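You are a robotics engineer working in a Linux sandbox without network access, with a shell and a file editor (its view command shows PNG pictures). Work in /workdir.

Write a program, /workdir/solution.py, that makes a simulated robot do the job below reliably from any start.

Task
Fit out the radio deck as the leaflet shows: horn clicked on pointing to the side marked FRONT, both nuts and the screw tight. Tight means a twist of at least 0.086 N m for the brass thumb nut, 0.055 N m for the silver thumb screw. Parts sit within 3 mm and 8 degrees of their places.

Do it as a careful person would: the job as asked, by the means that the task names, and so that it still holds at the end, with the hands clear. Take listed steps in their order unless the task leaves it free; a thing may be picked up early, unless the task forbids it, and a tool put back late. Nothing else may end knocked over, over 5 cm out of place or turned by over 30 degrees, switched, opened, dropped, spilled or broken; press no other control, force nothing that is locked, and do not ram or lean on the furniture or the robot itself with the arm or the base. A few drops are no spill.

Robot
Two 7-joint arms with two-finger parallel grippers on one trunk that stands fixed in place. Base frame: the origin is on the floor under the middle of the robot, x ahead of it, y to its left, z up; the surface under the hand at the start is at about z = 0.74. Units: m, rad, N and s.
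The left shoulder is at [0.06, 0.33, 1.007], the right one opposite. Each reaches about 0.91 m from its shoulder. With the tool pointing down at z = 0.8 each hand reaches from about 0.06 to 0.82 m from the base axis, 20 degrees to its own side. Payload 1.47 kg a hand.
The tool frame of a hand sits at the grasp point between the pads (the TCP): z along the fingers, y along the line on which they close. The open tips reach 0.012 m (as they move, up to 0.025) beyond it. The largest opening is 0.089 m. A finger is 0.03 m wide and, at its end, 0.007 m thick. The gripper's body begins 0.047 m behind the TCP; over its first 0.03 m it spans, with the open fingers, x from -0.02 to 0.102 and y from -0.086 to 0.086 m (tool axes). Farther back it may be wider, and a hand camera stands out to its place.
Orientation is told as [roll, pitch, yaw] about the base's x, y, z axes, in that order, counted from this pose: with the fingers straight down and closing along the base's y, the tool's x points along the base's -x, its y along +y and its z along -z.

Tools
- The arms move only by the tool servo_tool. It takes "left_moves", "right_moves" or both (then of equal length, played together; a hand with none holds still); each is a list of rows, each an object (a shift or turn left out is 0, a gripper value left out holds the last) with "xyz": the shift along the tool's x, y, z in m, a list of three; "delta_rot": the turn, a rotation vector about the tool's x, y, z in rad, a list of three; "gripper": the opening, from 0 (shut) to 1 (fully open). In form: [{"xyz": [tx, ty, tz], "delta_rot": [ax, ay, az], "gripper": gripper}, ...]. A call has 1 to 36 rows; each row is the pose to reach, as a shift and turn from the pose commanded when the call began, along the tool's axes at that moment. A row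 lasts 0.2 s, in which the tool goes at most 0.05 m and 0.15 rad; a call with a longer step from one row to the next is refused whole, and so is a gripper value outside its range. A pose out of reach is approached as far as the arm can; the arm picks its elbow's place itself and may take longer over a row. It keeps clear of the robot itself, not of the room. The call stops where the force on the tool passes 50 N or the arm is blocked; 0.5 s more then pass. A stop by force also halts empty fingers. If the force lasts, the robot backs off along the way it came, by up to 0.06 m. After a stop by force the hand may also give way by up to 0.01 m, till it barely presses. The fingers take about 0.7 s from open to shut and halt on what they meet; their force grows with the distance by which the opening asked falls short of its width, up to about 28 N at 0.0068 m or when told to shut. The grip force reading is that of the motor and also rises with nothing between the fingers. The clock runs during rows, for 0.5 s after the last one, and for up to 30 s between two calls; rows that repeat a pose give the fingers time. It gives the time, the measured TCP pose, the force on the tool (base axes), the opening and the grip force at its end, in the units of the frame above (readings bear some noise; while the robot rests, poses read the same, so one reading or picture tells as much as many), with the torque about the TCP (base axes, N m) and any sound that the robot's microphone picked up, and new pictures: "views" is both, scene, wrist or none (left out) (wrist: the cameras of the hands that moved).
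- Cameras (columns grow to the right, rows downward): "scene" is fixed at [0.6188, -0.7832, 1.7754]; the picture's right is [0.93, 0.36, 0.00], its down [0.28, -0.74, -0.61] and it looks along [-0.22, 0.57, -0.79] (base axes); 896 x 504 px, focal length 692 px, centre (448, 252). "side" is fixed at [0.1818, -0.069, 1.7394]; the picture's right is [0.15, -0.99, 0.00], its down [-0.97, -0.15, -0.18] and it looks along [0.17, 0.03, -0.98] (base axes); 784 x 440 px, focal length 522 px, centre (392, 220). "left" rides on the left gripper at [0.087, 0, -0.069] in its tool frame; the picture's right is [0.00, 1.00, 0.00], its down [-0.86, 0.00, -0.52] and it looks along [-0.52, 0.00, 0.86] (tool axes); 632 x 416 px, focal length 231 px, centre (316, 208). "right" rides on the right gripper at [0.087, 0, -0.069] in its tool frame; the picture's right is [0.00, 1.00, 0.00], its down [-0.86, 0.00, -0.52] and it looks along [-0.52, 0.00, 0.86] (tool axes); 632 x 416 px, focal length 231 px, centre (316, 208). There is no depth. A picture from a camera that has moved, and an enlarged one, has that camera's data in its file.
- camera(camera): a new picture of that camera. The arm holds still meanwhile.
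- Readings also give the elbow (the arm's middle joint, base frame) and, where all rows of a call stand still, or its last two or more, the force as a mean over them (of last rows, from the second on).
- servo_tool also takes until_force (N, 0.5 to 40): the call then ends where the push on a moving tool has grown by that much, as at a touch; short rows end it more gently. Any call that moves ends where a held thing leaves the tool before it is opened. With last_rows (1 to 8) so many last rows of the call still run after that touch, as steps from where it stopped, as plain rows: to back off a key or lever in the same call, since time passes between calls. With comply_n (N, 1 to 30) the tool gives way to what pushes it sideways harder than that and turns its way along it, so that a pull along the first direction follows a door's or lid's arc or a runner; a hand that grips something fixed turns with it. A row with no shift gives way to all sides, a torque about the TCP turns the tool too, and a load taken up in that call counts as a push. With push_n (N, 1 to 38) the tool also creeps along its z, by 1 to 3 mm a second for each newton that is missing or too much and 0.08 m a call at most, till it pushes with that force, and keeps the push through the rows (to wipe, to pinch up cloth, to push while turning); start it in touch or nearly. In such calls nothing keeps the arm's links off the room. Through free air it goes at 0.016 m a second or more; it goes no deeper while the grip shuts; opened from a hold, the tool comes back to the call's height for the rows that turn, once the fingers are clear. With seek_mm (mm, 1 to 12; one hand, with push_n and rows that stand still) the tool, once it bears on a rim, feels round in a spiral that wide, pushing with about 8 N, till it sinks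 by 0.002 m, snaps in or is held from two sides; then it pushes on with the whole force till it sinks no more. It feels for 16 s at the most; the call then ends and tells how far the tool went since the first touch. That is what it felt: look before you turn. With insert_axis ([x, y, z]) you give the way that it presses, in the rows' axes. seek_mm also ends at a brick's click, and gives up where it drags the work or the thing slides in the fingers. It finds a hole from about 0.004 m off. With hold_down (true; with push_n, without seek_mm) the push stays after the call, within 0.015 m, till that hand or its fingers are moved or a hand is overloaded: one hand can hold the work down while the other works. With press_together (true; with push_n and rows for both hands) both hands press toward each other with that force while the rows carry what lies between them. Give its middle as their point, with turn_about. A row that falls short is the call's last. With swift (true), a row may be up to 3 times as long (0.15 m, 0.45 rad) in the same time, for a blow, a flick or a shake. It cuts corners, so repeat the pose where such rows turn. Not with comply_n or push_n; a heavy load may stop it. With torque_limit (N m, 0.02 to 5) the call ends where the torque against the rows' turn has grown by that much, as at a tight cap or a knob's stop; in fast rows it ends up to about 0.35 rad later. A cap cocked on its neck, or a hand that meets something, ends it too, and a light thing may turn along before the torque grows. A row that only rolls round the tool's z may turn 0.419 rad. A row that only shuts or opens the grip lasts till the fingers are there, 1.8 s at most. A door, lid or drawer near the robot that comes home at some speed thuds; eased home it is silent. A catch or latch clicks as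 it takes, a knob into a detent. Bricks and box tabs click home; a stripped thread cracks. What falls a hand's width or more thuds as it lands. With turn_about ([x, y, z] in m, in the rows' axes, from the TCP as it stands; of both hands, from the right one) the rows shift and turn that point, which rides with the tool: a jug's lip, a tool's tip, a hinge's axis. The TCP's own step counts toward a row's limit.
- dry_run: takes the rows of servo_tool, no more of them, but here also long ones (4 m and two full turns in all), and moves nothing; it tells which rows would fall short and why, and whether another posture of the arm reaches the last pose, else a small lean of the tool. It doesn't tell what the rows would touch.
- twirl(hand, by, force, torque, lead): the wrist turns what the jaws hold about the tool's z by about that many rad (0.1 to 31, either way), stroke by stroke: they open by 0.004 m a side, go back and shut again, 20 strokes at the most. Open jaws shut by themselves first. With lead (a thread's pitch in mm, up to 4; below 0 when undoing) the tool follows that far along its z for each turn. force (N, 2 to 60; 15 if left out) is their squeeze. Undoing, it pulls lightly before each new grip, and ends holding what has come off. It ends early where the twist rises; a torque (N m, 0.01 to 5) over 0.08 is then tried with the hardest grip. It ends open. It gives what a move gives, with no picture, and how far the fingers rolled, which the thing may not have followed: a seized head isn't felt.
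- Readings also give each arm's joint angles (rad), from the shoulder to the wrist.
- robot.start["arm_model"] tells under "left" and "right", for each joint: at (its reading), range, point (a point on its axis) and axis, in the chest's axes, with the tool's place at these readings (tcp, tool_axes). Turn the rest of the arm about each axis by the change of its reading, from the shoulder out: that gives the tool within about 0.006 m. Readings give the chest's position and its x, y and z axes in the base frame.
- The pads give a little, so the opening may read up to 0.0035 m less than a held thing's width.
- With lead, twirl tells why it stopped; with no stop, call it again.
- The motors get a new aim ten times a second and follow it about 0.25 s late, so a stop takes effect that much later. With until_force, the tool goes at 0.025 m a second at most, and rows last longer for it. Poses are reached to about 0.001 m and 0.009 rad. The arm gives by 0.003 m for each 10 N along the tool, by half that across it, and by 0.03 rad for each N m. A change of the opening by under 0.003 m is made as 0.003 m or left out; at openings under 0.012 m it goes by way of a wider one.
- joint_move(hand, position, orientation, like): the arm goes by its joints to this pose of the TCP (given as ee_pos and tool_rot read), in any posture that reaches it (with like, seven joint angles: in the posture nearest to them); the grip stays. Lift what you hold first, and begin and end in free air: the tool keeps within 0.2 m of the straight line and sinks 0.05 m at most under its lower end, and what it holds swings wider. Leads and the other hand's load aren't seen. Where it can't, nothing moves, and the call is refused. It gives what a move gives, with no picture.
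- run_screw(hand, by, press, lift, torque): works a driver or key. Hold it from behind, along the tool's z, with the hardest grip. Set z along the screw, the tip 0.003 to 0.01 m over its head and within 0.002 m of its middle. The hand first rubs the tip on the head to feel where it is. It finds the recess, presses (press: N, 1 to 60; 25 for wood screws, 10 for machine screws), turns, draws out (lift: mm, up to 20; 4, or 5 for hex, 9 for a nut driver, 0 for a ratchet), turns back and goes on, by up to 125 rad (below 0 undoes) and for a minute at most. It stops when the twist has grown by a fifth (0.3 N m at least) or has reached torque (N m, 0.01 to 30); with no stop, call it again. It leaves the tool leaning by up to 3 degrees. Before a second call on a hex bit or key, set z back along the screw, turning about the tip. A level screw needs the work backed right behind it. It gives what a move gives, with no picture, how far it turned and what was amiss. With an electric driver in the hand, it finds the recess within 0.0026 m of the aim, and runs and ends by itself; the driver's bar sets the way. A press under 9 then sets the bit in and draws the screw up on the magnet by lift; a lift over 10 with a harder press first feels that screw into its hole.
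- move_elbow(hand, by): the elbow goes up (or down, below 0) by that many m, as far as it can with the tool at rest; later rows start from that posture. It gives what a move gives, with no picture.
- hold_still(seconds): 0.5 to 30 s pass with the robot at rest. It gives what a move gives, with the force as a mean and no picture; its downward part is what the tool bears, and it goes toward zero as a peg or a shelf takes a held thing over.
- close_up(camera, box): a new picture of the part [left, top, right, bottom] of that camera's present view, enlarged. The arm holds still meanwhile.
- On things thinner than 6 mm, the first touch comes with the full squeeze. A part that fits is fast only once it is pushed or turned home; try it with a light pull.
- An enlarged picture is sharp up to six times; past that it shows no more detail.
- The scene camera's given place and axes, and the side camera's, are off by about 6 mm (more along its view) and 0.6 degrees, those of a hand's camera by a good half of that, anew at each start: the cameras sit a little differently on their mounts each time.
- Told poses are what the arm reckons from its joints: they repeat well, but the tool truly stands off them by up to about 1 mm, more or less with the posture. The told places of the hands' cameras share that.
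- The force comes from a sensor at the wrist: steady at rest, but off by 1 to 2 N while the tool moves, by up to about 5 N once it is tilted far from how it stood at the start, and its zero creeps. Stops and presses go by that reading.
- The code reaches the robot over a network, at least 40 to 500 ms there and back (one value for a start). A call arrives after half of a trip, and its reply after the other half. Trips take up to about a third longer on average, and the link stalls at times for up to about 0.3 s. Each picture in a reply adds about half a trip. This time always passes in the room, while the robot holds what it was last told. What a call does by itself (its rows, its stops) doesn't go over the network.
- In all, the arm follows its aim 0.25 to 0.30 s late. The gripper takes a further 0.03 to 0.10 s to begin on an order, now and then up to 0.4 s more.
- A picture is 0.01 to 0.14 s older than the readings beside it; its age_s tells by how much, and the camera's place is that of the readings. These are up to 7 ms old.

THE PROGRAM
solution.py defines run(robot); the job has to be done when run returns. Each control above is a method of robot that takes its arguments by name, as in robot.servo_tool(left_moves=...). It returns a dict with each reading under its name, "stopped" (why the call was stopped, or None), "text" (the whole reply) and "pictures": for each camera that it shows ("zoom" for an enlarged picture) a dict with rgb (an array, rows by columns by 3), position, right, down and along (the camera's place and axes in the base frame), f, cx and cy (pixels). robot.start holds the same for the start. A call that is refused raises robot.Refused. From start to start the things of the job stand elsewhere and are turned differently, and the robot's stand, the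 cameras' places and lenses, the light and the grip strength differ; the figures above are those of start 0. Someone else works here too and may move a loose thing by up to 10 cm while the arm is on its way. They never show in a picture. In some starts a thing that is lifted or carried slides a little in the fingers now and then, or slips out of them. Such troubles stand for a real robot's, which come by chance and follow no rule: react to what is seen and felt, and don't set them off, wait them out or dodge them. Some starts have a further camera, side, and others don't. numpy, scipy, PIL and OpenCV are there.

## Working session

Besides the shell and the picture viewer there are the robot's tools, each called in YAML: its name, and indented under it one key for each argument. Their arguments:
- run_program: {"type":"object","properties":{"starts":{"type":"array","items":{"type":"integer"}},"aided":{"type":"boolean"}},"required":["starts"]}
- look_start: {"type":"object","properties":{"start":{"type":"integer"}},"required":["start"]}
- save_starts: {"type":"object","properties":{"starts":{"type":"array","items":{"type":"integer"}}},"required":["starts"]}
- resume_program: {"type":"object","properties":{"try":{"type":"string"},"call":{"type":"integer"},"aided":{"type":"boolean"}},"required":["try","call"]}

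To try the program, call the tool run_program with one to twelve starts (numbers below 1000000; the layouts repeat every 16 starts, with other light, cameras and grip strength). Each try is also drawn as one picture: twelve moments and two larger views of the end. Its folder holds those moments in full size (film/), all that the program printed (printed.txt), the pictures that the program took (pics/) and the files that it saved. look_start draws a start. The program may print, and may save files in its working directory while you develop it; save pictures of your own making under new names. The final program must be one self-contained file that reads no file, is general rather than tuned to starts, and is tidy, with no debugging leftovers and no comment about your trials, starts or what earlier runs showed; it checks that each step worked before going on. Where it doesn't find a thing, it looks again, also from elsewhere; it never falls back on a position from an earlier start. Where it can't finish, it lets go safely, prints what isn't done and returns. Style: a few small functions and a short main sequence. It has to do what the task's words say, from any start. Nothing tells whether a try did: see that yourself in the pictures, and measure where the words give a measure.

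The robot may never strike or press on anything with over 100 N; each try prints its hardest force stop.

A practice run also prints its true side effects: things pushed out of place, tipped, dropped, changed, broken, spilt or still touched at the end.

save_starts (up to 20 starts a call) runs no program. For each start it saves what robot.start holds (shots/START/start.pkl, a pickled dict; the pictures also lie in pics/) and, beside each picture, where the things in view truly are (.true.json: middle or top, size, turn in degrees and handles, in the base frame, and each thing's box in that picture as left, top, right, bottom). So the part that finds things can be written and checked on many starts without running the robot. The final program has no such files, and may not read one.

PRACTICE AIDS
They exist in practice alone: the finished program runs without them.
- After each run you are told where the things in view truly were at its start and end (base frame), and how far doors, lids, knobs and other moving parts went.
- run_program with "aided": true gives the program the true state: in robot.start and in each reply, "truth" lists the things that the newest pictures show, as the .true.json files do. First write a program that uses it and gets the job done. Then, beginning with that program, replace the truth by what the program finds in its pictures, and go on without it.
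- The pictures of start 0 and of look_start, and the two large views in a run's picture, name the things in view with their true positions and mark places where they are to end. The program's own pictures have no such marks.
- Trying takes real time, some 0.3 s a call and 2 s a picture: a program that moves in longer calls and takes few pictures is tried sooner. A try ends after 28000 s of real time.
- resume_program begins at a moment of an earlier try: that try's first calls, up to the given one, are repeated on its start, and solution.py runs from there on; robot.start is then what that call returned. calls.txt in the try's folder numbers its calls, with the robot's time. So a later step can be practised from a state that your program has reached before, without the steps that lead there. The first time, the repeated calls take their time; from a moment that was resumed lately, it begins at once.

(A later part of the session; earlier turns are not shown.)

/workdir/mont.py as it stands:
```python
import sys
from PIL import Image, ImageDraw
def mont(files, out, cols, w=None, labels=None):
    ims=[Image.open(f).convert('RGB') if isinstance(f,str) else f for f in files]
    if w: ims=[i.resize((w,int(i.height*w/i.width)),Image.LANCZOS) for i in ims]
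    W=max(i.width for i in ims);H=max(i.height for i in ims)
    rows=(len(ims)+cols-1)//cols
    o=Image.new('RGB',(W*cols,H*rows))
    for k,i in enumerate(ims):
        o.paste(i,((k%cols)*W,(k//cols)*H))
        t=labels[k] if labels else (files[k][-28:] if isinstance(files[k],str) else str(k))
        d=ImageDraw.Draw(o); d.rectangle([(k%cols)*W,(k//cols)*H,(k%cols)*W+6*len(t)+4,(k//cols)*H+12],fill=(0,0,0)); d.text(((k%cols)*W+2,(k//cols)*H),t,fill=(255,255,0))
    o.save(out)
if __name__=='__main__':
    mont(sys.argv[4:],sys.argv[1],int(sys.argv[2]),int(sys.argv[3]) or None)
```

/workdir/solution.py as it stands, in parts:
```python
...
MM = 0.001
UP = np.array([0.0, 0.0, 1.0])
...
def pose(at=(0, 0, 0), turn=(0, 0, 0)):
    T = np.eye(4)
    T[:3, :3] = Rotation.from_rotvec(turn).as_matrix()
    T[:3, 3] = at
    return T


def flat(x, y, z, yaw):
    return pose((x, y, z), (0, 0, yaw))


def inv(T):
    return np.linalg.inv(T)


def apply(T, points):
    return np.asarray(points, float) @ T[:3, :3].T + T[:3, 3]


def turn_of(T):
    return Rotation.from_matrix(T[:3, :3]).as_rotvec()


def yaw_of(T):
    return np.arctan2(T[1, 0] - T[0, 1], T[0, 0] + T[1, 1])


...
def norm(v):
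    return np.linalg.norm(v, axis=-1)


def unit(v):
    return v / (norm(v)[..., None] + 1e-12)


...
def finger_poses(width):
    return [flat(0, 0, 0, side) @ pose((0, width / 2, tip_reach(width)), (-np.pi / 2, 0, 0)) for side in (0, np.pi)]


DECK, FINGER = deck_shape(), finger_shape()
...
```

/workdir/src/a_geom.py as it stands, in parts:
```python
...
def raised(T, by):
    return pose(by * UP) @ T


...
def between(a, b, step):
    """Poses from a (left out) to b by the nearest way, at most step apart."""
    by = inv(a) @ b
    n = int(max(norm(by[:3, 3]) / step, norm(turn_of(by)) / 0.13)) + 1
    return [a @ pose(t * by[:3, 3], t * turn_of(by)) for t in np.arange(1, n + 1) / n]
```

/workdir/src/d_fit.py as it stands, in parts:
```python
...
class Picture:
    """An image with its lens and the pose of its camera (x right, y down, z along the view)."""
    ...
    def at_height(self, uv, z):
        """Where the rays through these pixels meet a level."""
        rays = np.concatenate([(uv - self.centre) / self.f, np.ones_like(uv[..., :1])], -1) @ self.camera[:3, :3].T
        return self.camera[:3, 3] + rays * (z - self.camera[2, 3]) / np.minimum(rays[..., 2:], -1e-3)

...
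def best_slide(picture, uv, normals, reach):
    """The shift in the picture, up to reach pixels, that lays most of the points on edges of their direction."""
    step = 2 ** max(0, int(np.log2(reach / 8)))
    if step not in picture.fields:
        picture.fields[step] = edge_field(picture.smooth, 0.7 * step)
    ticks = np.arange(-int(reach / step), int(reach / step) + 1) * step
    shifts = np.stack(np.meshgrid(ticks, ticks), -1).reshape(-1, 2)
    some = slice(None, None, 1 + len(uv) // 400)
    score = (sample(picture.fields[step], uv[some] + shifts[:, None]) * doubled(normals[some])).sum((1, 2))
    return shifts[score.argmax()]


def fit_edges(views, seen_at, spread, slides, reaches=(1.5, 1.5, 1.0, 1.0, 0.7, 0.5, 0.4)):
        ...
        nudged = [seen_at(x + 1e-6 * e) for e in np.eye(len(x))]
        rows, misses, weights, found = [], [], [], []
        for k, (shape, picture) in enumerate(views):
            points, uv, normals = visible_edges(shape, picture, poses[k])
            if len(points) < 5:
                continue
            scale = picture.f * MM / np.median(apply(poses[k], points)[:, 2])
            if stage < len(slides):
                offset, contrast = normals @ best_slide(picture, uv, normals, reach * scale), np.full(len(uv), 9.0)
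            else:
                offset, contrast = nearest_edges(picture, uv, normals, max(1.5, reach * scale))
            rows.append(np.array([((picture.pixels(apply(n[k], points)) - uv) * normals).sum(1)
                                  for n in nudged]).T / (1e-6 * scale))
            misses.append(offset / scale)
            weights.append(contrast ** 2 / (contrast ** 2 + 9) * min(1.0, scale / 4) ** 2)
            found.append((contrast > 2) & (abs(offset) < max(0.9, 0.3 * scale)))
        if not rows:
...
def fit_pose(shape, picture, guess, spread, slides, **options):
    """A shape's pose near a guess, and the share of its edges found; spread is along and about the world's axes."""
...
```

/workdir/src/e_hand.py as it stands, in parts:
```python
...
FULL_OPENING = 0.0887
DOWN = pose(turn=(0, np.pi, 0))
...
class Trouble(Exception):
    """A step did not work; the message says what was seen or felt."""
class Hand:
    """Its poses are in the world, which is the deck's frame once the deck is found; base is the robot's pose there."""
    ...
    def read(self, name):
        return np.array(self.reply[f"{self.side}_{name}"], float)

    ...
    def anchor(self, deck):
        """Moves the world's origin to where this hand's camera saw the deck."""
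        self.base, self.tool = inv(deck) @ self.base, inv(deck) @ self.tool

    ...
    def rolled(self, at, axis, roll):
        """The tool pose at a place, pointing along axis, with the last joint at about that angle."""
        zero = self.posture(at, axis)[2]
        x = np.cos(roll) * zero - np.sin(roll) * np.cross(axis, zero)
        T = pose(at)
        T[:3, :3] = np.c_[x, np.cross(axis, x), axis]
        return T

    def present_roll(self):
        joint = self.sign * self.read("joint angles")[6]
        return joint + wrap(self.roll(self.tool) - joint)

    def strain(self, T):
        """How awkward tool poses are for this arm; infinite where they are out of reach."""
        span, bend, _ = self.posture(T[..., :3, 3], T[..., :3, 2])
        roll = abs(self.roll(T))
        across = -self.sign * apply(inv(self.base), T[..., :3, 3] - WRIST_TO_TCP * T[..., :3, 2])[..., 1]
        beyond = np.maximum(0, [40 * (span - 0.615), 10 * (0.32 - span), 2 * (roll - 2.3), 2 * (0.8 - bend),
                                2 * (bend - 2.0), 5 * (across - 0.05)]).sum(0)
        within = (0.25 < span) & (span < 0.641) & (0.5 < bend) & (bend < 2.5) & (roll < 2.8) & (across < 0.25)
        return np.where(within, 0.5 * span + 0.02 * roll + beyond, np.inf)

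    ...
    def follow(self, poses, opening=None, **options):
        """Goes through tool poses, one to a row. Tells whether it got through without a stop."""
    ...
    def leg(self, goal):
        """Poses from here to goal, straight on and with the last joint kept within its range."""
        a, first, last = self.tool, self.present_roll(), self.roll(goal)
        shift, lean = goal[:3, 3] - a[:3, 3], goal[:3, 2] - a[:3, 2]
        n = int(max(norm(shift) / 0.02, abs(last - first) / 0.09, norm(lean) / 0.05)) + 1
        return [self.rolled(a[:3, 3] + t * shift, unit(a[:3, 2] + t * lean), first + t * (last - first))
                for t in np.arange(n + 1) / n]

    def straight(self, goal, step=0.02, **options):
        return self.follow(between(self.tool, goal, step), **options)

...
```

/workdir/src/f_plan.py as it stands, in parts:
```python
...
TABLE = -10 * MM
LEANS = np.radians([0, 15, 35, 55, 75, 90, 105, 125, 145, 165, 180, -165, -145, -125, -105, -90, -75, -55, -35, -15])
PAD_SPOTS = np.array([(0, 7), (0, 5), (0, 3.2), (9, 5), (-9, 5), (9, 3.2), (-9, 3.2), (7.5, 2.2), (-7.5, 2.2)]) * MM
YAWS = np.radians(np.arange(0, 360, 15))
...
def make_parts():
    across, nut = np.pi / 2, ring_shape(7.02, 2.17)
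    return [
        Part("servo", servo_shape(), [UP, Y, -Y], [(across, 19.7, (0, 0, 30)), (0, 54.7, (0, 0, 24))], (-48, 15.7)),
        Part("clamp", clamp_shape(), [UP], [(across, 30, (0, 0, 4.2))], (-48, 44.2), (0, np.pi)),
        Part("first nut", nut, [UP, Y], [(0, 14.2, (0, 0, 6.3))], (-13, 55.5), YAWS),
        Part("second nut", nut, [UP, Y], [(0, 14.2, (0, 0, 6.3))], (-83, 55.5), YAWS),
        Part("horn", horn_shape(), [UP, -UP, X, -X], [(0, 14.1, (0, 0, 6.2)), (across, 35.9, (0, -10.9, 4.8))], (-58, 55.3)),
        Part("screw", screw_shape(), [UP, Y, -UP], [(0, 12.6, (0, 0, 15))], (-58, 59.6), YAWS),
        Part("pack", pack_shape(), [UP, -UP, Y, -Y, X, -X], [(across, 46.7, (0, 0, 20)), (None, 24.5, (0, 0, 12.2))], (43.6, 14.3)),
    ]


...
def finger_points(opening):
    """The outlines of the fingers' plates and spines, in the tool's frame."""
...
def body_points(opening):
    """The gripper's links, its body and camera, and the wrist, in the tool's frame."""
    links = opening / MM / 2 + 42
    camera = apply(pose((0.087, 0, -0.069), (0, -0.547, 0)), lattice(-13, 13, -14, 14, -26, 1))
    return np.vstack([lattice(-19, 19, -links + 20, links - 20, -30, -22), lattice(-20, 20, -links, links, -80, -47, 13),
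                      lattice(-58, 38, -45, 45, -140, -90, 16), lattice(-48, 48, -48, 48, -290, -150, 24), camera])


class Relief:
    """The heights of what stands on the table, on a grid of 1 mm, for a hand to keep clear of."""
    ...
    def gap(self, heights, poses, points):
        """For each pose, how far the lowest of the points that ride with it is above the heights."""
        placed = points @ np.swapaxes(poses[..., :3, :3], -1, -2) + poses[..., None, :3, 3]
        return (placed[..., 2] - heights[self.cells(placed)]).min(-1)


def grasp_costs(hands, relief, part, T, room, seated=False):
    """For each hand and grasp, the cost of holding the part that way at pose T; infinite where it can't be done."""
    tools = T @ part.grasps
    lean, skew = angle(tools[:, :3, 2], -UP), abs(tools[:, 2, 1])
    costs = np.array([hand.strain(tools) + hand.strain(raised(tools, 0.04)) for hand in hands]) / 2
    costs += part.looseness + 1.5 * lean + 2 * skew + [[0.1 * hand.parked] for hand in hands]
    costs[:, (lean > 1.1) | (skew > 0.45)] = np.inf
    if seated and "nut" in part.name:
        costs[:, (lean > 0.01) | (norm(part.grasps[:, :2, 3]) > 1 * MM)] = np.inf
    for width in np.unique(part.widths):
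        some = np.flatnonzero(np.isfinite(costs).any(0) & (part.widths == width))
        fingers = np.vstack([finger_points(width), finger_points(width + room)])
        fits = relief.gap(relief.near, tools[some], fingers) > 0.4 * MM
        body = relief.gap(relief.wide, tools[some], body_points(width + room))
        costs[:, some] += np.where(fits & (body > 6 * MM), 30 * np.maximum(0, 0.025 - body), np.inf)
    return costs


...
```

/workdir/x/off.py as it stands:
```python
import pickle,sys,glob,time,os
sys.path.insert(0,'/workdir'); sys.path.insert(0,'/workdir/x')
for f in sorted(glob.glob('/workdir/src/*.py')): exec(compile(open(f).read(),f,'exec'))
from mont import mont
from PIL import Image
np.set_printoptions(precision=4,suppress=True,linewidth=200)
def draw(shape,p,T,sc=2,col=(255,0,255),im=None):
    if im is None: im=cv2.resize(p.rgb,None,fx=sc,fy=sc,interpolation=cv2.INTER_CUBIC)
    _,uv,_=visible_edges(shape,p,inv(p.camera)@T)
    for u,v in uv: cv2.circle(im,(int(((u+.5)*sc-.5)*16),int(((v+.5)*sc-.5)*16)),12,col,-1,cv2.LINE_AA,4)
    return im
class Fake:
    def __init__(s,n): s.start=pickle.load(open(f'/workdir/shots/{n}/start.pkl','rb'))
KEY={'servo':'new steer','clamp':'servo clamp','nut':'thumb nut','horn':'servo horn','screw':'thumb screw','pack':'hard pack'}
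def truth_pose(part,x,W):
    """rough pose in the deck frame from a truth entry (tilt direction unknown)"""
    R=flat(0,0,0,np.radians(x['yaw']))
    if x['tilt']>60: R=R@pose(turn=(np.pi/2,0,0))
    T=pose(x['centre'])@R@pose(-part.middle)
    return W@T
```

```bash
cd /workdir && python - <<'E'
s=open('src/f_plan.py').read()
s=s.replace("(7.5, 2.2), (-7.5, 2.2)]) * MM","(7.5, 2.2), (-7.5, 2.2),\n                      (12.5, 5), (-12.5, 5)]) * MM")
s=s.replace("[(0, 12.6, (0, 0, 15))]","[(0, 12.6, (0, 0, 15)), (None, 18.9, (0, 0, 9.6))]")
s=s.replace('''    if seated and "nut" in part.name:''','''    if seated:
        costs[:, tools[:, 2, 0] < -0.3] = np.inf
    if seated and "nut" in part.name:''')
open('src/f_plan.py','w').write(s)
s=open('src/e_hand.py').read()
s=s.replace("10 * (0.32 - span)","4 * (0.28 - span)").replace("5 * (across - 0.05)","3 * across").replace("(0.25 < span)","(0.2 < span)")
open('src/e_hand.py','w').write(s)
s=open('src/d_fit.py').read()
s=s.replace('''    """The shift in the picture, up to reach pixels, that lays most of the points on edges of their direction."""''','''    """The shift, up to reach pixels, that lays most of the points on edges of their direction, and its score."""''')
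s=s.replace('''.sum((1, 2))
    return shifts[score.argmax()]''','''.sum(2).mean(1)
    return shifts[score.argmax()], score.max()''')
s=s.replace('''offset, contrast = normals @ best_slide(picture, uv, normals, reach * scale), np.full(len(uv), 9.0)''','''offset = normals @ best_slide(picture, uv, normals, reach * scale)[0]
                contrast = np.full(len(uv), 9.0)''')
open('src/d_fit.py','w').write(s)
E
python x/t1.py
cat > src/g_move.py <<'E'


# ---------------------------------------------------------------- moving about

class Job:
    def __init__(self, robot):
        self.hands = [Hand(robot, side) for side in ("left", "right")]
        self.parts = make_parts()

    def relief(self, without=None):
        return Relief([part for part in self.parts if part is not without])

    def screen(self, picture, without=None):
        """Tells a picture which known things may stand in front of what is looked for."""
        known = [(DECK, np.eye(4))] + [(part.shape, part.pose) for part in self.parts if part.pose is not None]
        picture.screens += [(shape, T, 0.2 * MM) for shape, T in known if shape is not without]
        return picture


def travel(hand, goal, relief=None, cargo=np.zeros((0, 3)), margin=0.03, opening=None):
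    """Goes up, across and down to goal, with the hand and the cargo's points a margin above everything."""
    poses = np.array(hand.leg(goal))
    lifts = np.zeros(len(poses))
    if relief is not None:
        widest = max(hand.width, opening or 0)
        points = np.vstack([finger_points(widest), finger_points(hand.width), body_points(widest), cargo])
        lifts = ndimage.maximum_filter1d(np.maximum(0, margin - relief.gap(relief.wide, poses, points)), 5)
    way = [raised(T, lift) for T, lift in zip(poses, lifts)]
    way = [hand.tool, way[0], *way, way[-1], goal]
    if not hand.follow([T for a, b in zip(way, way[1:]) for T in between(a, b, 0.03)], opening):
        raise Trouble(f"the {hand.side} arm was stopped on its way: {hand.reply['stopped']}")
    if norm(hand.tool[:3, 3] - goal[:3, 3]) > 4 * MM or norm(turn_of(inv(hand.tool) @ goal)) > 0.04:
        raise Trouble(f"the {hand.side} arm does not reach")


def park(hand, relief=None):
    if not hand.parked:
        aside = hand.shoulder + hand.base[:3, :3] @ (0.27, 0.17 * hand.sign, 0.02)
        travel(hand, hand.rolled(aside, -UP, -0.5 * hand.sign), relief, margin=0.08)
        hand.parked = True


def bring_out(job, hand, relief=None):
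    """Makes room for a hand to work."""
    park(job.hands[hand is job.hands[0]], relief)
    hand.parked = False


def overlook(hand, spot, height, ahead):
    """The tool pose that has the camera straight above a spot, with the fingers on the side opposite to ahead."""
    out = unit(np.array([*ahead[:2], 0]))
    T = pose(turn=0.45 * np.cross(out, UP)) @ flat(0, 0, 0, np.arctan2(-out[1], -out[0])) @ DOWN
    return pose(spot + height * UP - apply(T, hand.mount[:3, 3])) @ T
E
cat > src/h_see.py <<'E'


# ---------------------------------------------------------------- finding the deck

def board_in(picture, level):
    """The pose of the green board in a picture, up to a half turn; None unless it is all there."""
    red, green, blue = cv2.GaussianBlur(picture.smooth, (0, 0), 1).transpose(2, 0, 1)
    mask = ((green > 1.12 * red + 3) & (green > blue + 2)).astype(np.uint8)
    mask = cv2.morphologyEx(mask, cv2.MORPH_OPEN, np.ones((3, 3)))
    for outline in cv2.findContours(cv2.dilate(mask, np.ones((9, 9))), cv2.RETR_EXTERNAL, cv2.CHAIN_APPROX_NONE)[0]:
        within = cv2.drawContours(np.zeros_like(mask), [outline], 0, 1, -1) & mask
        points = picture.at_height(np.argwhere(within)[:, ::-1].astype(float), level)
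        centre, size, turn = cv2.minAreaRect(points[:, :2].astype(np.float32))
        if abs(max(size) - 0.595) < 0.035 and abs(min(size) - 0.215) < 0.025:
            return flat(*centre, level, np.radians(turn + 90 * (size[0] < size[1])))
    return None


def find_deck(job):
    """Looks down from high above until the board is in view, and anchors both hands to the deck on it."""
    hand = job.hands[0]
    bring_out(job, hand)
    for x, y in ((0.5, 0.02), (0.62, 0.1), (0.42, -0.08), (0.5, 0.25), (0.55, -0.15)):
        travel(hand, overlook(hand, np.array([x, y, 0.75]), 0.44, X), opening=FULL_OPENING)
        fit_fingers(hand)
        board = board_in(hand.picture(), 0.74 - TABLE)
        if board is not None:
            picture = hand.picture(board[:3, 3], 0.12)
            deck, share = max((fit_pose(DECK, picture, board @ flat(0, 0, 0, yaw), (0.01, 0.01, 0.002, 0.002, 0.002, 0.03),
                                        (15, 6)) for yaw in (0, np.pi)), key=lambda fit: fit[1])
            if share > 0.5:
                for each in job.hands:
                    each.anchor(flat(*deck[:3, 3], yaw_of(deck)))
                return
    raise Trouble("the deck is nowhere to be seen")


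def fit_fingers(hand):
    """Finds how the camera truly sits from where it sees the fingers. Returns the picture."""
    picture = hand.picture(hand.tool[:3, 3], 0.04)
    picture.screens, fingers = [], finger_poses(hand.width)
    x, share = fit_edges([(FINGER, picture)] * 2,
                         lambda x: [inv(hand.mount @ hand.fix @ pose(x[:3], x[3:])) @ T for T in fingers],
                         [0.004] * 3 + [0.006] * 3, (9, 4, 2))
    if share > 0.6:
        hand.fix = hand.fix @ pose(x[:3], x[3:])
    return picture


def calibrate(job, hand):
    """Sees the servo's well from four sides, and fits the camera's seat and the deck's pose together."""
    relief, well = job.relief(), np.array([-0.048, 0, 0.04])
    bring_out(job, hand, relief)
    out = (well - hand.shoulder) * (1, 1, 0)
    at = well + 0.07 * UP - unit(out) * max(0, norm(out) - 0.66)
    pictures, close = [], []
    for roll in (-2.2, -0.75, 0.75, 2.2):
        travel(hand, hand.rolled(at, -UP, roll * hand.sign), relief, opening=0.06)
        if abs(roll) < 1:
            close.append(fit_fingers(hand))
        pictures.append(hand.picture(well, 0.05))
    views = [(DECK, picture) for picture in pictures] + [(FINGER, picture) for picture in close for _ in range(2)]
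    fingers = finger_poses(hand.width) * len(close)

    def seen_at(x):
        fix, deck, slack = hand.fix @ pose(x[:3], x[3:6]), pose(x[6:9], x[9:12]), pose(x[12:15], x[15:])
        return [inv(p.told @ fix) @ deck for p in pictures] + [inv(hand.mount @ fix) @ slack @ T for T in fingers]
    spread = [0.002] * 3 + [0.006] * 3 + [0.006, 0.006, 0.003, 0.002, 0.002, 0.02] + [0.0006] * 3 + [0.002] * 3
    x, share = fit_edges(views, seen_at, spread, (8, 4, 2))
    if share < 0.6:
        raise Trouble(f"the {hand.side} camera does not make out the deck")
    slack = pose(x[12:15], x[15:])
    hand.fix, hand.mount, hand.tool = hand.fix @ pose(x[:3], x[3:6]), inv(slack) @ hand.mount, hand.tool @ slack
    hand.anchor(pose(x[6:9], x[9:12]))
E
cat > x/devlog.py <<'E'

import pickle as _pk, sys as _sys, time as _time
np.set_printoptions(precision=4,suppress=True,linewidth=200)
LOG=[]
_pi=Picture.__init__
def _pinit(self,data,frame=np.eye(4)): _pi(self,data,frame); self.data=data
Picture.__init__=_pinit
_hp=Hand.picture
def _hpic(self,point=None,radius=None,tag=None):
    p=_hp(self,point,radius)
    d=dict(p.data); d['rgb']=cv2.imencode('.png',p.rgb)[1]
    d.update(tag=tag or _sys._getframe(1).f_code.co_name,hand=self.side,grip_width=self.width,joints=self.read('joint angles'),fix=self.fix.copy(),mount=self.mount.copy(),base=self.base.copy(),tool=self.tool.copy(),truth=getattr(self.robot,'truth',None),call=self.robot.n,fits=[],
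             parts=[(q.name,q.pose,q.fitted) for q in JOB[0].parts] if JOB else None)
    p.ix=len(LOG); LOG.append(d); return p
Hand.picture=_hpic
JOB=[]
_ji=Job.__init__
def _jinit(self,robot):
    _ji(self,robot if isinstance(robot,Spy) else Spy(robot)); JOB.append(self)
Job.__init__=_jinit
def shape_name(shape):
    for q in JOB[0].parts:
        if q.shape is shape: return q.name
    return 'deck' if shape is DECK else 'finger' if shape is FINGER else '?'
_fe=fit_edges
def fit_edges(views,seen_at,spread,slides,**kw):
    x,share=_fe(views,seen_at,spread,slides,**kw)
    for (shape,p),T in zip(views,seen_at(x)):
        if hasattr(p,'ix'): LOG[p.ix]['fits'].append((shape_name(shape),T,share))
    return x,share
class Spy:
    def __init__(s,r): s._r=r; s.start=r.start; s.Refused=r.Refused; s.truth=r.start.get('truth'); s.n=0; s.t=0
    def __getattr__(s,k):
        f=getattr(s._r,k)
        def g(**kw):
            r=f(**kw); s.n+=1; s.t=r.get('time',s.t)
            if 'truth' in r: s.truth=r['truth']
            if r.get('stopped') or r.get('sound'): print(f'   [{s.n} t{s.t}] {k} stopped={r.get("stopped")} sound={r.get("sound")}')
            return r
        return g
def dump():
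    _pk.dump(LOG,open('log.pkl','wb'))
def snap(name):
    j=JOB[0]
    _pk.dump(dict(n=j.hands[0].robot.n,hands=[{k:v for k,v in h.__dict__.items() if k not in('robot','reply')} for h in j.hands],parts=[(q.pose,q.fitted) for q in j.parts]),open(f'snap_{name}.pkl','wb'))
    print('SNAP',name,'call',j.hands[0].robot.n)
def state(h,t=''):
    print(t,f'[{h.robot.n}] t',h.reply['time'],'p',(h.tool[:3,3]*1e3).round(1),'F',h.read('force'),'T',h.read('ft_torque'),'w',h.width,h.read('grip_force'),'q',h.read('joint angles').round(2),'roll',round(h.present_roll(),2),h.reply['stopped'] or '')
def truths(h,key):
    th=h.robot.truth; th=th if isinstance(th,list) else th['things']
    return [t for t in th if key in t['name']]
KEY={'servo':'new steer','clamp':'servo clamp','nut':'thumb nut','horn':'servo horn','screw':'thumb screw','pack':'hard pack'}
E
cat > x/e3.py <<'E'
def run(robot):
    job=Job(robot)
    try:
        find_deck(job); print('deck',inv(job.hands[0].base)[:3,3],yaw_of(inv(job.hands[0].base)))
        for h in job.hands[::-1]:
            calibrate(job,h); state(h,'cal'); print('deck',inv(h.base)[:3,3],yaw_of(inv(h.base)),'fix',h.fix[:3,3]*1e3,turn_of(h.fix)*1e3)
            rel=job.relief(); spot=np.array([-.165*h.sign,-.06,0])
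            travel(h,overlook(h,spot,.30,Y),rel,opening=FULL_OPENING); state(h,'survey')
            h.picture(spot+[0,.025,0],.165,tag='survey')
        snap('cal')
        if robot.start['left_ee_pos'][0]==0.4504:
            h=job.hands[0]; travel(h,h.rolled(np.array([-.048,0,.1]),-UP,0),rel)
            T0=None
            for d in [0,0,0,1,0,-1,0,1,-1,1,-1]:
                h.straight(raised(h.tool,d*.003)); h.picture(tag='step')
                if T0 is None: T0=h.tool
                print('step',d,((h.tool[:3,3]-T0[:3,3])*1000).round(2),turn_of(h.tool@inv(T0)))
    finally: dump()
E
cat > mk.sh <<'E'
#!/bin/bash
cd /workdir; cat src/*.py x/devlog.py "$@" > solution.py; python -m py_compile solution.py
E
chmod +x mk.sh; ./mk.sh x/e3.py
```

```text
0 servo:r0/0(0,7) clamp:l0/0(0,7) first:r0/0(0,5) secon:r0/0(0,5) horn:l0/0(0,5) screw:r35/55(-8,2)u pack:r0/0(0,5) 3.0s
1 servo:r0/0(0,7) clamp:l0/0(0,7) first:r0/0(0,5) secon:r0/0(0,5) horn:l0/0(0,3) screw:r0/0(0,7) pack:r0/0(0,5) 3.5s
2 servo:l15/15(0,7)d clamp:l0/0(0,7) first:l0/0(0,5) secon:l0/0(0,5) horn:l0/0(0,5) screw:r35/55(-8,2)u pack:r0/0(0,5) 2.9s
3 servo:r0/0(0,7) clamp:l0/0(0,7) first:r0/0(0,5) secon:r0/0(0,5) horn:l0/0(0,5) screw:l0/0(-9,5)>[ -0. -75.]>r35/55(-8,2)u pack:l0/0(0,5) 5.2s
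4 servo:r15/15(-9,5)u>[-126.  -70.]>l0/0(0,7) clamp:l0/0(0,7) first:l0/0(0,5) secon:l0/0(0,5) horn:l15/15(9,5)u screw:r0/0(0,5)>[  0. -75.]>l35/55(-8,2)u pack:r15/15(-12,5)d 6.6s
5 servo:l0/0(0,7) clamp:l0/0(0,7) first:r0/0(0,5) secon:r0/0(0,5) horn:l0/0(0,5) screw:l0/0(0,7) pack:r15/15(-8,2)d 3.2s
6 servo:r0/0(0,7) clamp:l0/0(0,7) first:r0/0(0,5) secon:r0/0(0,5) horn:l0/0(0,3) screw:r15/15(-8,2)d>[126.  70.]>r35/55(-8,2)u pack:l0/0(0,5) 4.7s
7 servo:l0/0(0,7) clamp:r0/0(0,7) first:r0/0(0,5) secon:r0/0(0,5) horn:r0/0(0,5) screw:l0/0(0,5)>[-141.   -5.]>l35/55(-8,2)u pack:r15/15(-8,2)d 4.7s
8 servo:r0/0(0,7) clamp:l0/0(0,7) first:r0/0(0,5) secon:r0/0(0,5) horn:l0/0(0,5) screw:l35/55(-8,2)u pack:l0/0(0,5) 2.8s
9 servo:l0/0(0,7) clamp:l0/0(0,7) first:l0/0(0,5) secon:l0/0(0,5) horn:l15/15(9,5)u screw:l15/15(0,5)u pack:r15/15(8,2)u 2.9s
10 servo:r0/0(0,7) clamp:l0/0(0,7) first:l0/0(0,5) secon:l0/0(0,5) horn:l0/0(0,5) screw:r0/0(9,5)>[126.  70.]>r35/55(-8,2)u pack:r0/0(0,5) 4.7s
11 servo:r0/0(0,7) clamp:l0/0(0,7) first:r0/0(0,5) secon:r0/0(0,5) horn:r0/0(0,5) screw:r15/15(-12,5)d>[-141.   -5.]>l35/55(-8,2)u pack:r0/0(0,5) 4.7s
12 servo:l0/0(0,7) clamp:l0/0(0,7) first:r0/0(0,5) secon:r0/0(0,5) horn:l0/0(0,5) screw:r35/55(-8,2)u pack:r15/15(-8,2)d 2.6s
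13 servo:r0/0(0,7) clamp:l0/0(0,7) first:r0/0(0,5) secon:r0/0(0,5) horn:r0/0(0,5) screw:l0/0(0,5)>[-141.   -5.]>l35/55(-8,2)u pack:r0/0(0,5) 4.7s
14 servo:r0/0(0,7) clamp:l0/0(0,7) first:r0/0(0,5) secon:r0/0(0,5) horn:l0/0(0,3) screw:l0/0(9,5)>[-141.   -5.]>l35/55(-8,2)u pack:l0/0(0,5) 4.4s
15 servo:l0/0(0,7) clamp:l0/0(0,7) first:l0/0(0,3) secon:l0/0(0,5) horn:l0/0(0,3) screw:r0/0(0,5)>[-141.   -5.]>l35/55(-8,2)u pack:r0/0(0,5) 4.7s
```

run_program:
  starts: [0,4,7]
  aided: true

```text
start 0: the program ran to its end; ended at 102 s after 55 calls; force stops 0; side effects: none; picture: runs/007_start0/film.png
truly, at the start (base frame, m): new steering servo middle [0.325, -0.147, 0.766], turned -177.0 degrees; blue servo clamp middle [0.505, 0.166, 0.76], turned -90.0 degrees; yellow hard pack middle [0.55, -0.174, 0.762], turned 82.0 degrees; brass thumb nut middle [0.415, 0.22, 0.754], turned -90.0 degrees; brass thumb nut middle [0.414, 0.149, 0.754], turned 91.0 degrees; red servo horn middle [0.511, 0.085, 0.754], turned -90.0 degrees; silver thumb screw middle [0.398, -0.248, 0.756], turned 48.0 degrees; radio deck middle [0.46, -0.05, 0.778], turned -90.0 degrees; green parts board middle [0.46, -0.05, 0.749], turned -90.0 degrees; yellow tool chest middle [0.455, 0.365, 0.764], turned -90.0 degrees; radio deck leaflet middle [0.697, -0.101, 0.873], turned -90.0 degrees; beige tent roll middle [0.362, 0.37, 0.761], turned -90.0 degrees; white cool box lid middle [0.535, 0.38, 0.757], turned -90.0 degrees; red fire extinguisher middle [0.46, 0.435, 0.774], turned -90.0 degrees; green jerry can middle [0.375, 0.448, 0.774], turned -90.0 degrees
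truly, at the end (base frame, m): new steering servo middle [0.325, -0.147, 0.766], turned -177.0 degrees; blue servo clamp middle [0.505, 0.166, 0.76], turned -90.0 degrees; yellow hard pack middle [0.55, -0.174, 0.762], turned 82.0 degrees; brass thumb nut middle [0.415, 0.22, 0.754], turned -90.0 degrees; brass thumb nut middle [0.414, 0.149, 0.754], turned 91.0 degrees; red servo horn middle [0.511, 0.085, 0.754], turned -90.0 degrees; silver thumb screw middle [0.398, -0.248, 0.756], turned 48.0 degrees; radio deck middle [0.46, -0.05, 0.778], turned -90.0 degrees; green parts board middle [0.46, -0.05, 0.749], turned -90.0 degrees; radio deck leaflet middle [0.697, -0.101, 0.873], turned -90.0 degrees; yellow tool chest middle [0.455, 0.365, 0.764], turned -90.0 degrees; beige tent roll middle [0.362, 0.37, 0.761], turned -90.0 degrees; white cool box lid middle [0.535, 0.38, 0.757], turned -90.0 degrees; red fire extinguisher middle [0.46, 0.435, 0.774], turned -90.0 degrees
deck [ 0.4602 -0.0508  0.7501] -1.5697212580963211
cal [17] t 47.2 p [-49.    0.6 109.5] F [-0.1 -0.2  0.1] T [0.04 0.   0.  ] w 0.06 0.1 q [ 1.76  0.7  -1.24  1.96  0.76  1.07  1.69] roll -2.2 
deck [ 0.4593 -0.0509  0.7503] -1.572464138042535 fix [-1.547  -0.6734 -8.8287] [-1.086   3.0105 -7.6477]
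survey [18] t 53.4 p [ 165.2 -107.4  199.1] F [ 0.1 -0.2  0. ] T [0.07 0.05 0.02] w 0.0887 0.2 q [ 2.86  1.16 -2.35  2.88  0.78  0.9  -0.11] roll -0.73 
cal [30] t 80.8 p [-47.7  -2.3 108.8] F [ 0.2 -0.1 -0.1] T [0.02 0.02 0.  ] w 0.06 0.1 q [ 1.63  0.52 -1.05  1.97  0.56  0.96  1.82] roll 2.2 
deck [ 0.4614 -0.0505  0.7508] -1.5680993384058286 fix [-0.5412  2.201   0.575 ] [ 2.5199 -1.1425 -4.2209]
survey [31] t 87.7 p [-164.9 -108.2  200.2] F [ 0.   0.  -0.1] T [ 0.01 -0.01  0.01] w 0.0887 0.1 q [ 3.04  0.87 -2.26  2.72  0.54  0.74  0.34] roll 1.12 
SNAP cal call 32
step 0 [0. 0. 0.] [-0.  0. -0.]
step 0 [-0.01  0.    0.  ] [ 0.      0.0001 -0.    ]
step 0 [-0.  0.  0.] [ 0.  0. -0.]
step 1 [ 0.27 -0.23  1.97] [-0.     -0.0005  0.0006]
step 0 [ 0.11 -0.13  3.13] [-0.0005 -0.      0.0001]
step -1 [ 0.18 -0.13 -0.45] [-0.0004  0.0004  0.    ]
step 0 [ 0.12 -0.13 -0.28] [-0.0002  0.      0.0003]
step 1 [ 0.39 -0.33  2.76] [ 0.     -0.0007  0.0007]
step -1 [ 0.26 -0.23 -0.44] [-0.0004  0.0006  0.0001]
step 1 [ 0.36 -0.17  2.72] [-0.0005 -0.0002  0.0007]
step -1 [ 0.44 -0.13 -0.73] [-0.0006  0.0006 -0.0003]

start 4: the program ran to its end; ended at 93 s after 33 calls; force stops 0; side effects: none; picture: runs/007_start4/film.png
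truly, at the start (base frame, m): new steering servo middle [0.797, -0.071, 0.772], turned 39.0 degrees; blue servo clamp middle [0.755, 0.266, 0.76], turned -90.0 degrees; yellow hard pack middle [0.686, -0.217, 0.762], turned 0.0 degrees; brass thumb nut middle [0.665, 0.32, 0.754], turned -90.0 degrees; brass thumb nut middle [0.673, 0.21, 0.754], turned 0.0 degrees; red servo horn middle [0.761, 0.185, 0.754], turned -90.0 degrees; silver thumb screw middle [0.672, -0.121, 0.756], turned 114.0 degrees; red jerry can middle [0.625, 0.6, 0.774], turned -90.0 degrees; green jerry can middle [0.625, 0.548, 0.774], turned -90.0 degrees; beige tent roll middle [0.612, 0.47, 0.761], turned -90.0 degrees; white gas bottle middle [0.71, 0.598, 0.772], turned -90.0 degrees; roof rack middle [0.7, 0.771, 0.785], turned -90.0 degrees; red fire extinguisher middle [0.71, 0.535, 0.774], turned -90.0 degrees; beige parts board middle [0.7, 0.77, 0.749], turned -90.0 degrees; yellow tool chest middle [0.705, 0.465, 0.764], turned -90.0 degrees; blue cool box middle [0.785, 0.58, 0.765], turned -90.0 degrees
truly, at the end (base frame, m): new steering servo middle [0.797, -0.071, 0.772], turned 39.0 degrees; blue servo clamp middle [0.755, 0.266, 0.76], turned -90.0 degrees; yellow hard pack middle [0.686, -0.217, 0.762], turned 0.0 degrees; brass thumb nut middle [0.665, 0.32, 0.754], turned -90.0 degrees; brass thumb nut middle [0.673, 0.21, 0.754], turned 0.0 degrees; red servo horn middle [0.761, 0.185, 0.754], turned -90.0 degrees; silver thumb screw middle [0.672, -0.121, 0.756], turned 114.0 degrees; radio deck middle [0.71, 0.05, 0.778], turned -90.0 degrees; green parts board middle [0.71, 0.05, 0.749], turned -90.0 degrees; beige tent roll middle [0.612, 0.47, 0.761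], turned -90.0 degrees; yellow tool chest middle [0.705, 0.465, 0.764], turned -90.0 degrees; white cool box lid middle [0.785, 0.48, 0.757], turned -90.0 degrees; green jerry can middle [0.625, 0.548, 0.774], turned -90.0 degrees; red fire extinguisher middle [0.71, 0.535, 0.774], turned -90.0 degrees; radio deck leaflet middle [0.951, 0.083, 0.873], turned -90.0 degrees; red jerry can middle [0.625, 0.6, 0.774], turned -90.0 degrees
deck [0.7119 0.051  0.7506] -1.5699884895472196
cal [18] t 49.8 p [ 16.6 -99.  110.4] F [ 0.  -0.1  0.4] T [0.02 0.01 0.  ] w 0.0598 0.0 q [ 1.16  1.04 -1.04  1.19  0.87  1.35  1.81] roll -2.2 
deck [0.7102 0.0496 0.7499] -1.5711837915804852 fix [-0.4338  0.4234  2.7284] [0.5873 5.9297 3.3903]
survey [19] t 56.0 p [ 164.8 -107.3  199. ] F [ 0.6 -0.4  1.2] T [0.04 0.18 0.04] w 0.0889 0.1 q [ 1.63  0.49 -1.3   2.05  0.51  0.58  0.09] roll -0.68 
cal [31] t 85.7 p [-59.1 -29.9 111.5] F [ 0.2  0.1 -0.2] T [-0.01  0.03  0.  ] w 0.0598 0.1 q [ 0.85  0.95 -0.87  1.22  0.71  1.28  1.87] roll 2.2 
deck [0.7111 0.0504 0.7498] -1.571747249659182 fix [-0.0641  0.8573 -5.1462] [-1.192  -5.3331  3.2484]
survey [32] t 93.1 p [-164.7 -107.8  200.1] F [-0.3 -0.5  0.1] T [ 0.06 -0.03  0.03] w 0.0889 0.0 q [ 1.29  0.1  -1.07  2.21 -0.04  0.44  0.26] roll 0.4 
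SNAP cal call 33

start 7: the program ran to its end; ended at 90 s after 33 calls; force stops 0; side effects: none; picture: runs/007_start7/film.png
truly, at the start (base frame, m): new steering servo middle [0.251, -0.126, 0.762], turned 131.0 degrees; blue servo clamp middle [0.455, 0.116, 0.76], turned -90.0 degrees; yellow hard pack middle [0.393, -0.395, 0.762], turned 150.0 degrees; brass thumb nut middle [0.365, 0.17, 0.754], turned -90.0 degrees; brass thumb nut middle [0.365, 0.115, 0.754], turned -90.0 degrees; red servo horn middle [0.461, 0.035, 0.754], turned -90.0 degrees; silver thumb screw middle [0.345, -0.245, 0.756], turned -169.0 degrees; radio deck leaflet middle [0.639, -0.102, 0.873], turned -90.0 degrees; radio deck middle [0.41, -0.1, 0.778], turned -90.0 degrees; green parts board middle [0.41, -0.1, 0.749], turned -90.0 degrees
truly, at the end (base frame, m): new steering servo middle [0.251, -0.126, 0.762], turned 131.0 degrees; blue servo clamp middle [0.455, 0.116, 0.76], turned -90.0 degrees; yellow hard pack middle [0.393, -0.395, 0.762], turned 150.0 degrees; brass thumb nut middle [0.365, 0.17, 0.754], turned -90.0 degrees; brass thumb nut middle [0.365, 0.115, 0.754], turned -90.0 degrees; red servo horn middle [0.461, 0.035, 0.754], turned -90.0 degrees; silver thumb screw middle [0.345, -0.245, 0.756], turned -169.0 degrees; radio deck middle [0.41, -0.1, 0.778], turned -90.0 degrees; green parts board middle [0.41, -0.1, 0.749], turned -90.0 degrees; beige tent roll middle [0.312, 0.32, 0.761], turned -90.0 degrees; yellow tool chest middle [0.405, 0.315, 0.764], turned -90.0 degrees; white cool box lid middle [0.485, 0.33, 0.757], turned -90.0 degrees; green jerry can middle [0.325, 0.398, 0.774], turned -90.0 degrees; red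 fire extinguisher middle [0.41, 0.385, 0.774], turned -90.0 degrees; radio deck leaflet middle [0.639, -0.102, 0.873], turned -90.0 degrees; red jerry can middle [0.325, 0.45, 0.774], turned -90.0 degrees
deck [ 0.409  -0.101   0.7494] -1.5701597335695918
cal [18] t 49.1 p [-47.4  -0.3 109.2] F [-0.1 -0.1  0.1] T [ 0.01 -0.01  0.  ] w 0.0599 0.0 q [0.66 0.08 0.01 2.28 0.   0.78 2.2 ] roll -2.2 
deck [ 0.4099 -0.1002  0.7506] -1.5695776864984339 fix [ 2.3156 -1.8863 -1.8375] [ 8.0772  0.1856 -1.0417]
survey [19] t 55.8 p [ 165.1 -107.5  199.3] F [-1.1 -0.1  0.7] T [ 0.03 -0.1   0.01] w 0.0888 0.1 q [ 0.63 -1.34 -0.24  3.07 -0.53  1.05  0.71] roll -0.64 
cal [31] t 83.5 p [-47.4  -2.  108.8] F [-0.2 -0.1 -0.5] T [ 0.02 -0.04  0.  ] w 0.0599 0.1 q [ 1.98  0.99 -1.46  1.93  1.04  1.29  1.54] roll 2.2 
deck [ 0.4103 -0.1     0.7501] -1.5711908112758213 fix [-2.7553  2.1004 -2.6346] [ 5.811  -1.0709  1.9079]
survey [32] t 90.2 p [-165.  -108.   200.2] F [ 0.4 -0.3 -0.9] T [0.02 0.01 0.04] w 0.0888 0.1 q [ 3.    1.12 -2.08  2.65  0.78  0.96  0.35] roll 1.36 
SNAP cal call 33
```

```bash
cd /workdir && cat > x/m.py <<'E'
"""m.py runs(comma) selection(tags or indices, comma) cols width [nofit]"""
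exec(open('/workdir/x/off.py').read())
SH={p.name:p.shape for p in make_parts()}; SH['deck']=DECK; SH['finger']=FINGER
def load(run):
    L=pickle.load(open(glob.glob(f'/workdir/runs/{run}*/log.pkl')[0],'rb')); P=[]
    for i,d in enumerate(L):
        d['rgb']=cv2.imdecode(d['rgb'],1); p=Picture(d,d['base']); p.camera=p.told@d['fix']; p.d=d; p.tag=d['tag']; p.ix=i
        p.screens=[(FINGER,d['tool']@T,.8*MM) for T in finger_poses(d['grip_width'])]; P.append(p)
    return P
if __name__=='__main__' and sys.argv[0].endswith('m.py'):
    ims=[];lab=[]
    for run in sys.argv[1].split(','):
        P=load(run); sel=sys.argv[2].split(',')
        if sel==['list']: print(' '.join(f"{p.ix}:{p.tag}" for p in P)); sys.exit()
        for a in list(sel):
            if '-' in a: lo,hi=a.split('-'); sel+=[str(k) for k in range(int(lo),int(hi)+1)]
        for p in P:
            if p.tag in sel or str(p.ix) in sel:
                im=cv2.resize(p.rgb,None,fx=2,fy=2,interpolation=cv2.INTER_CUBIC); best={}
                for n,T,s in p.d['fits']:
                    if n not in best or s>=best[n][1]-.02: best[n]=(T,s)
                if len(sys.argv)<=5:
                    for n,(T,s) in best.items():
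                        if n in SH and n!='finger': draw(SH[n],p,p.camera@T,im=im,col=(255,0,255) if n!='deck' else (0,255,255))
                ims.append(Image.fromarray(im)); lab.append(f"{run} {p.ix} {p.tag} c{p.d['call']} "+' '.join(f'{n}:{s:.2f}' for n,(T,s) in best.items()))
    mont(ims,'/workdir/v/a.png',int(sys.argv[3]),int(sys.argv[4]),labels=lab)
E
python x/m.py 007_start0,007_start4,007_start7 survey,1 3 632
```

```text
(no output)
```

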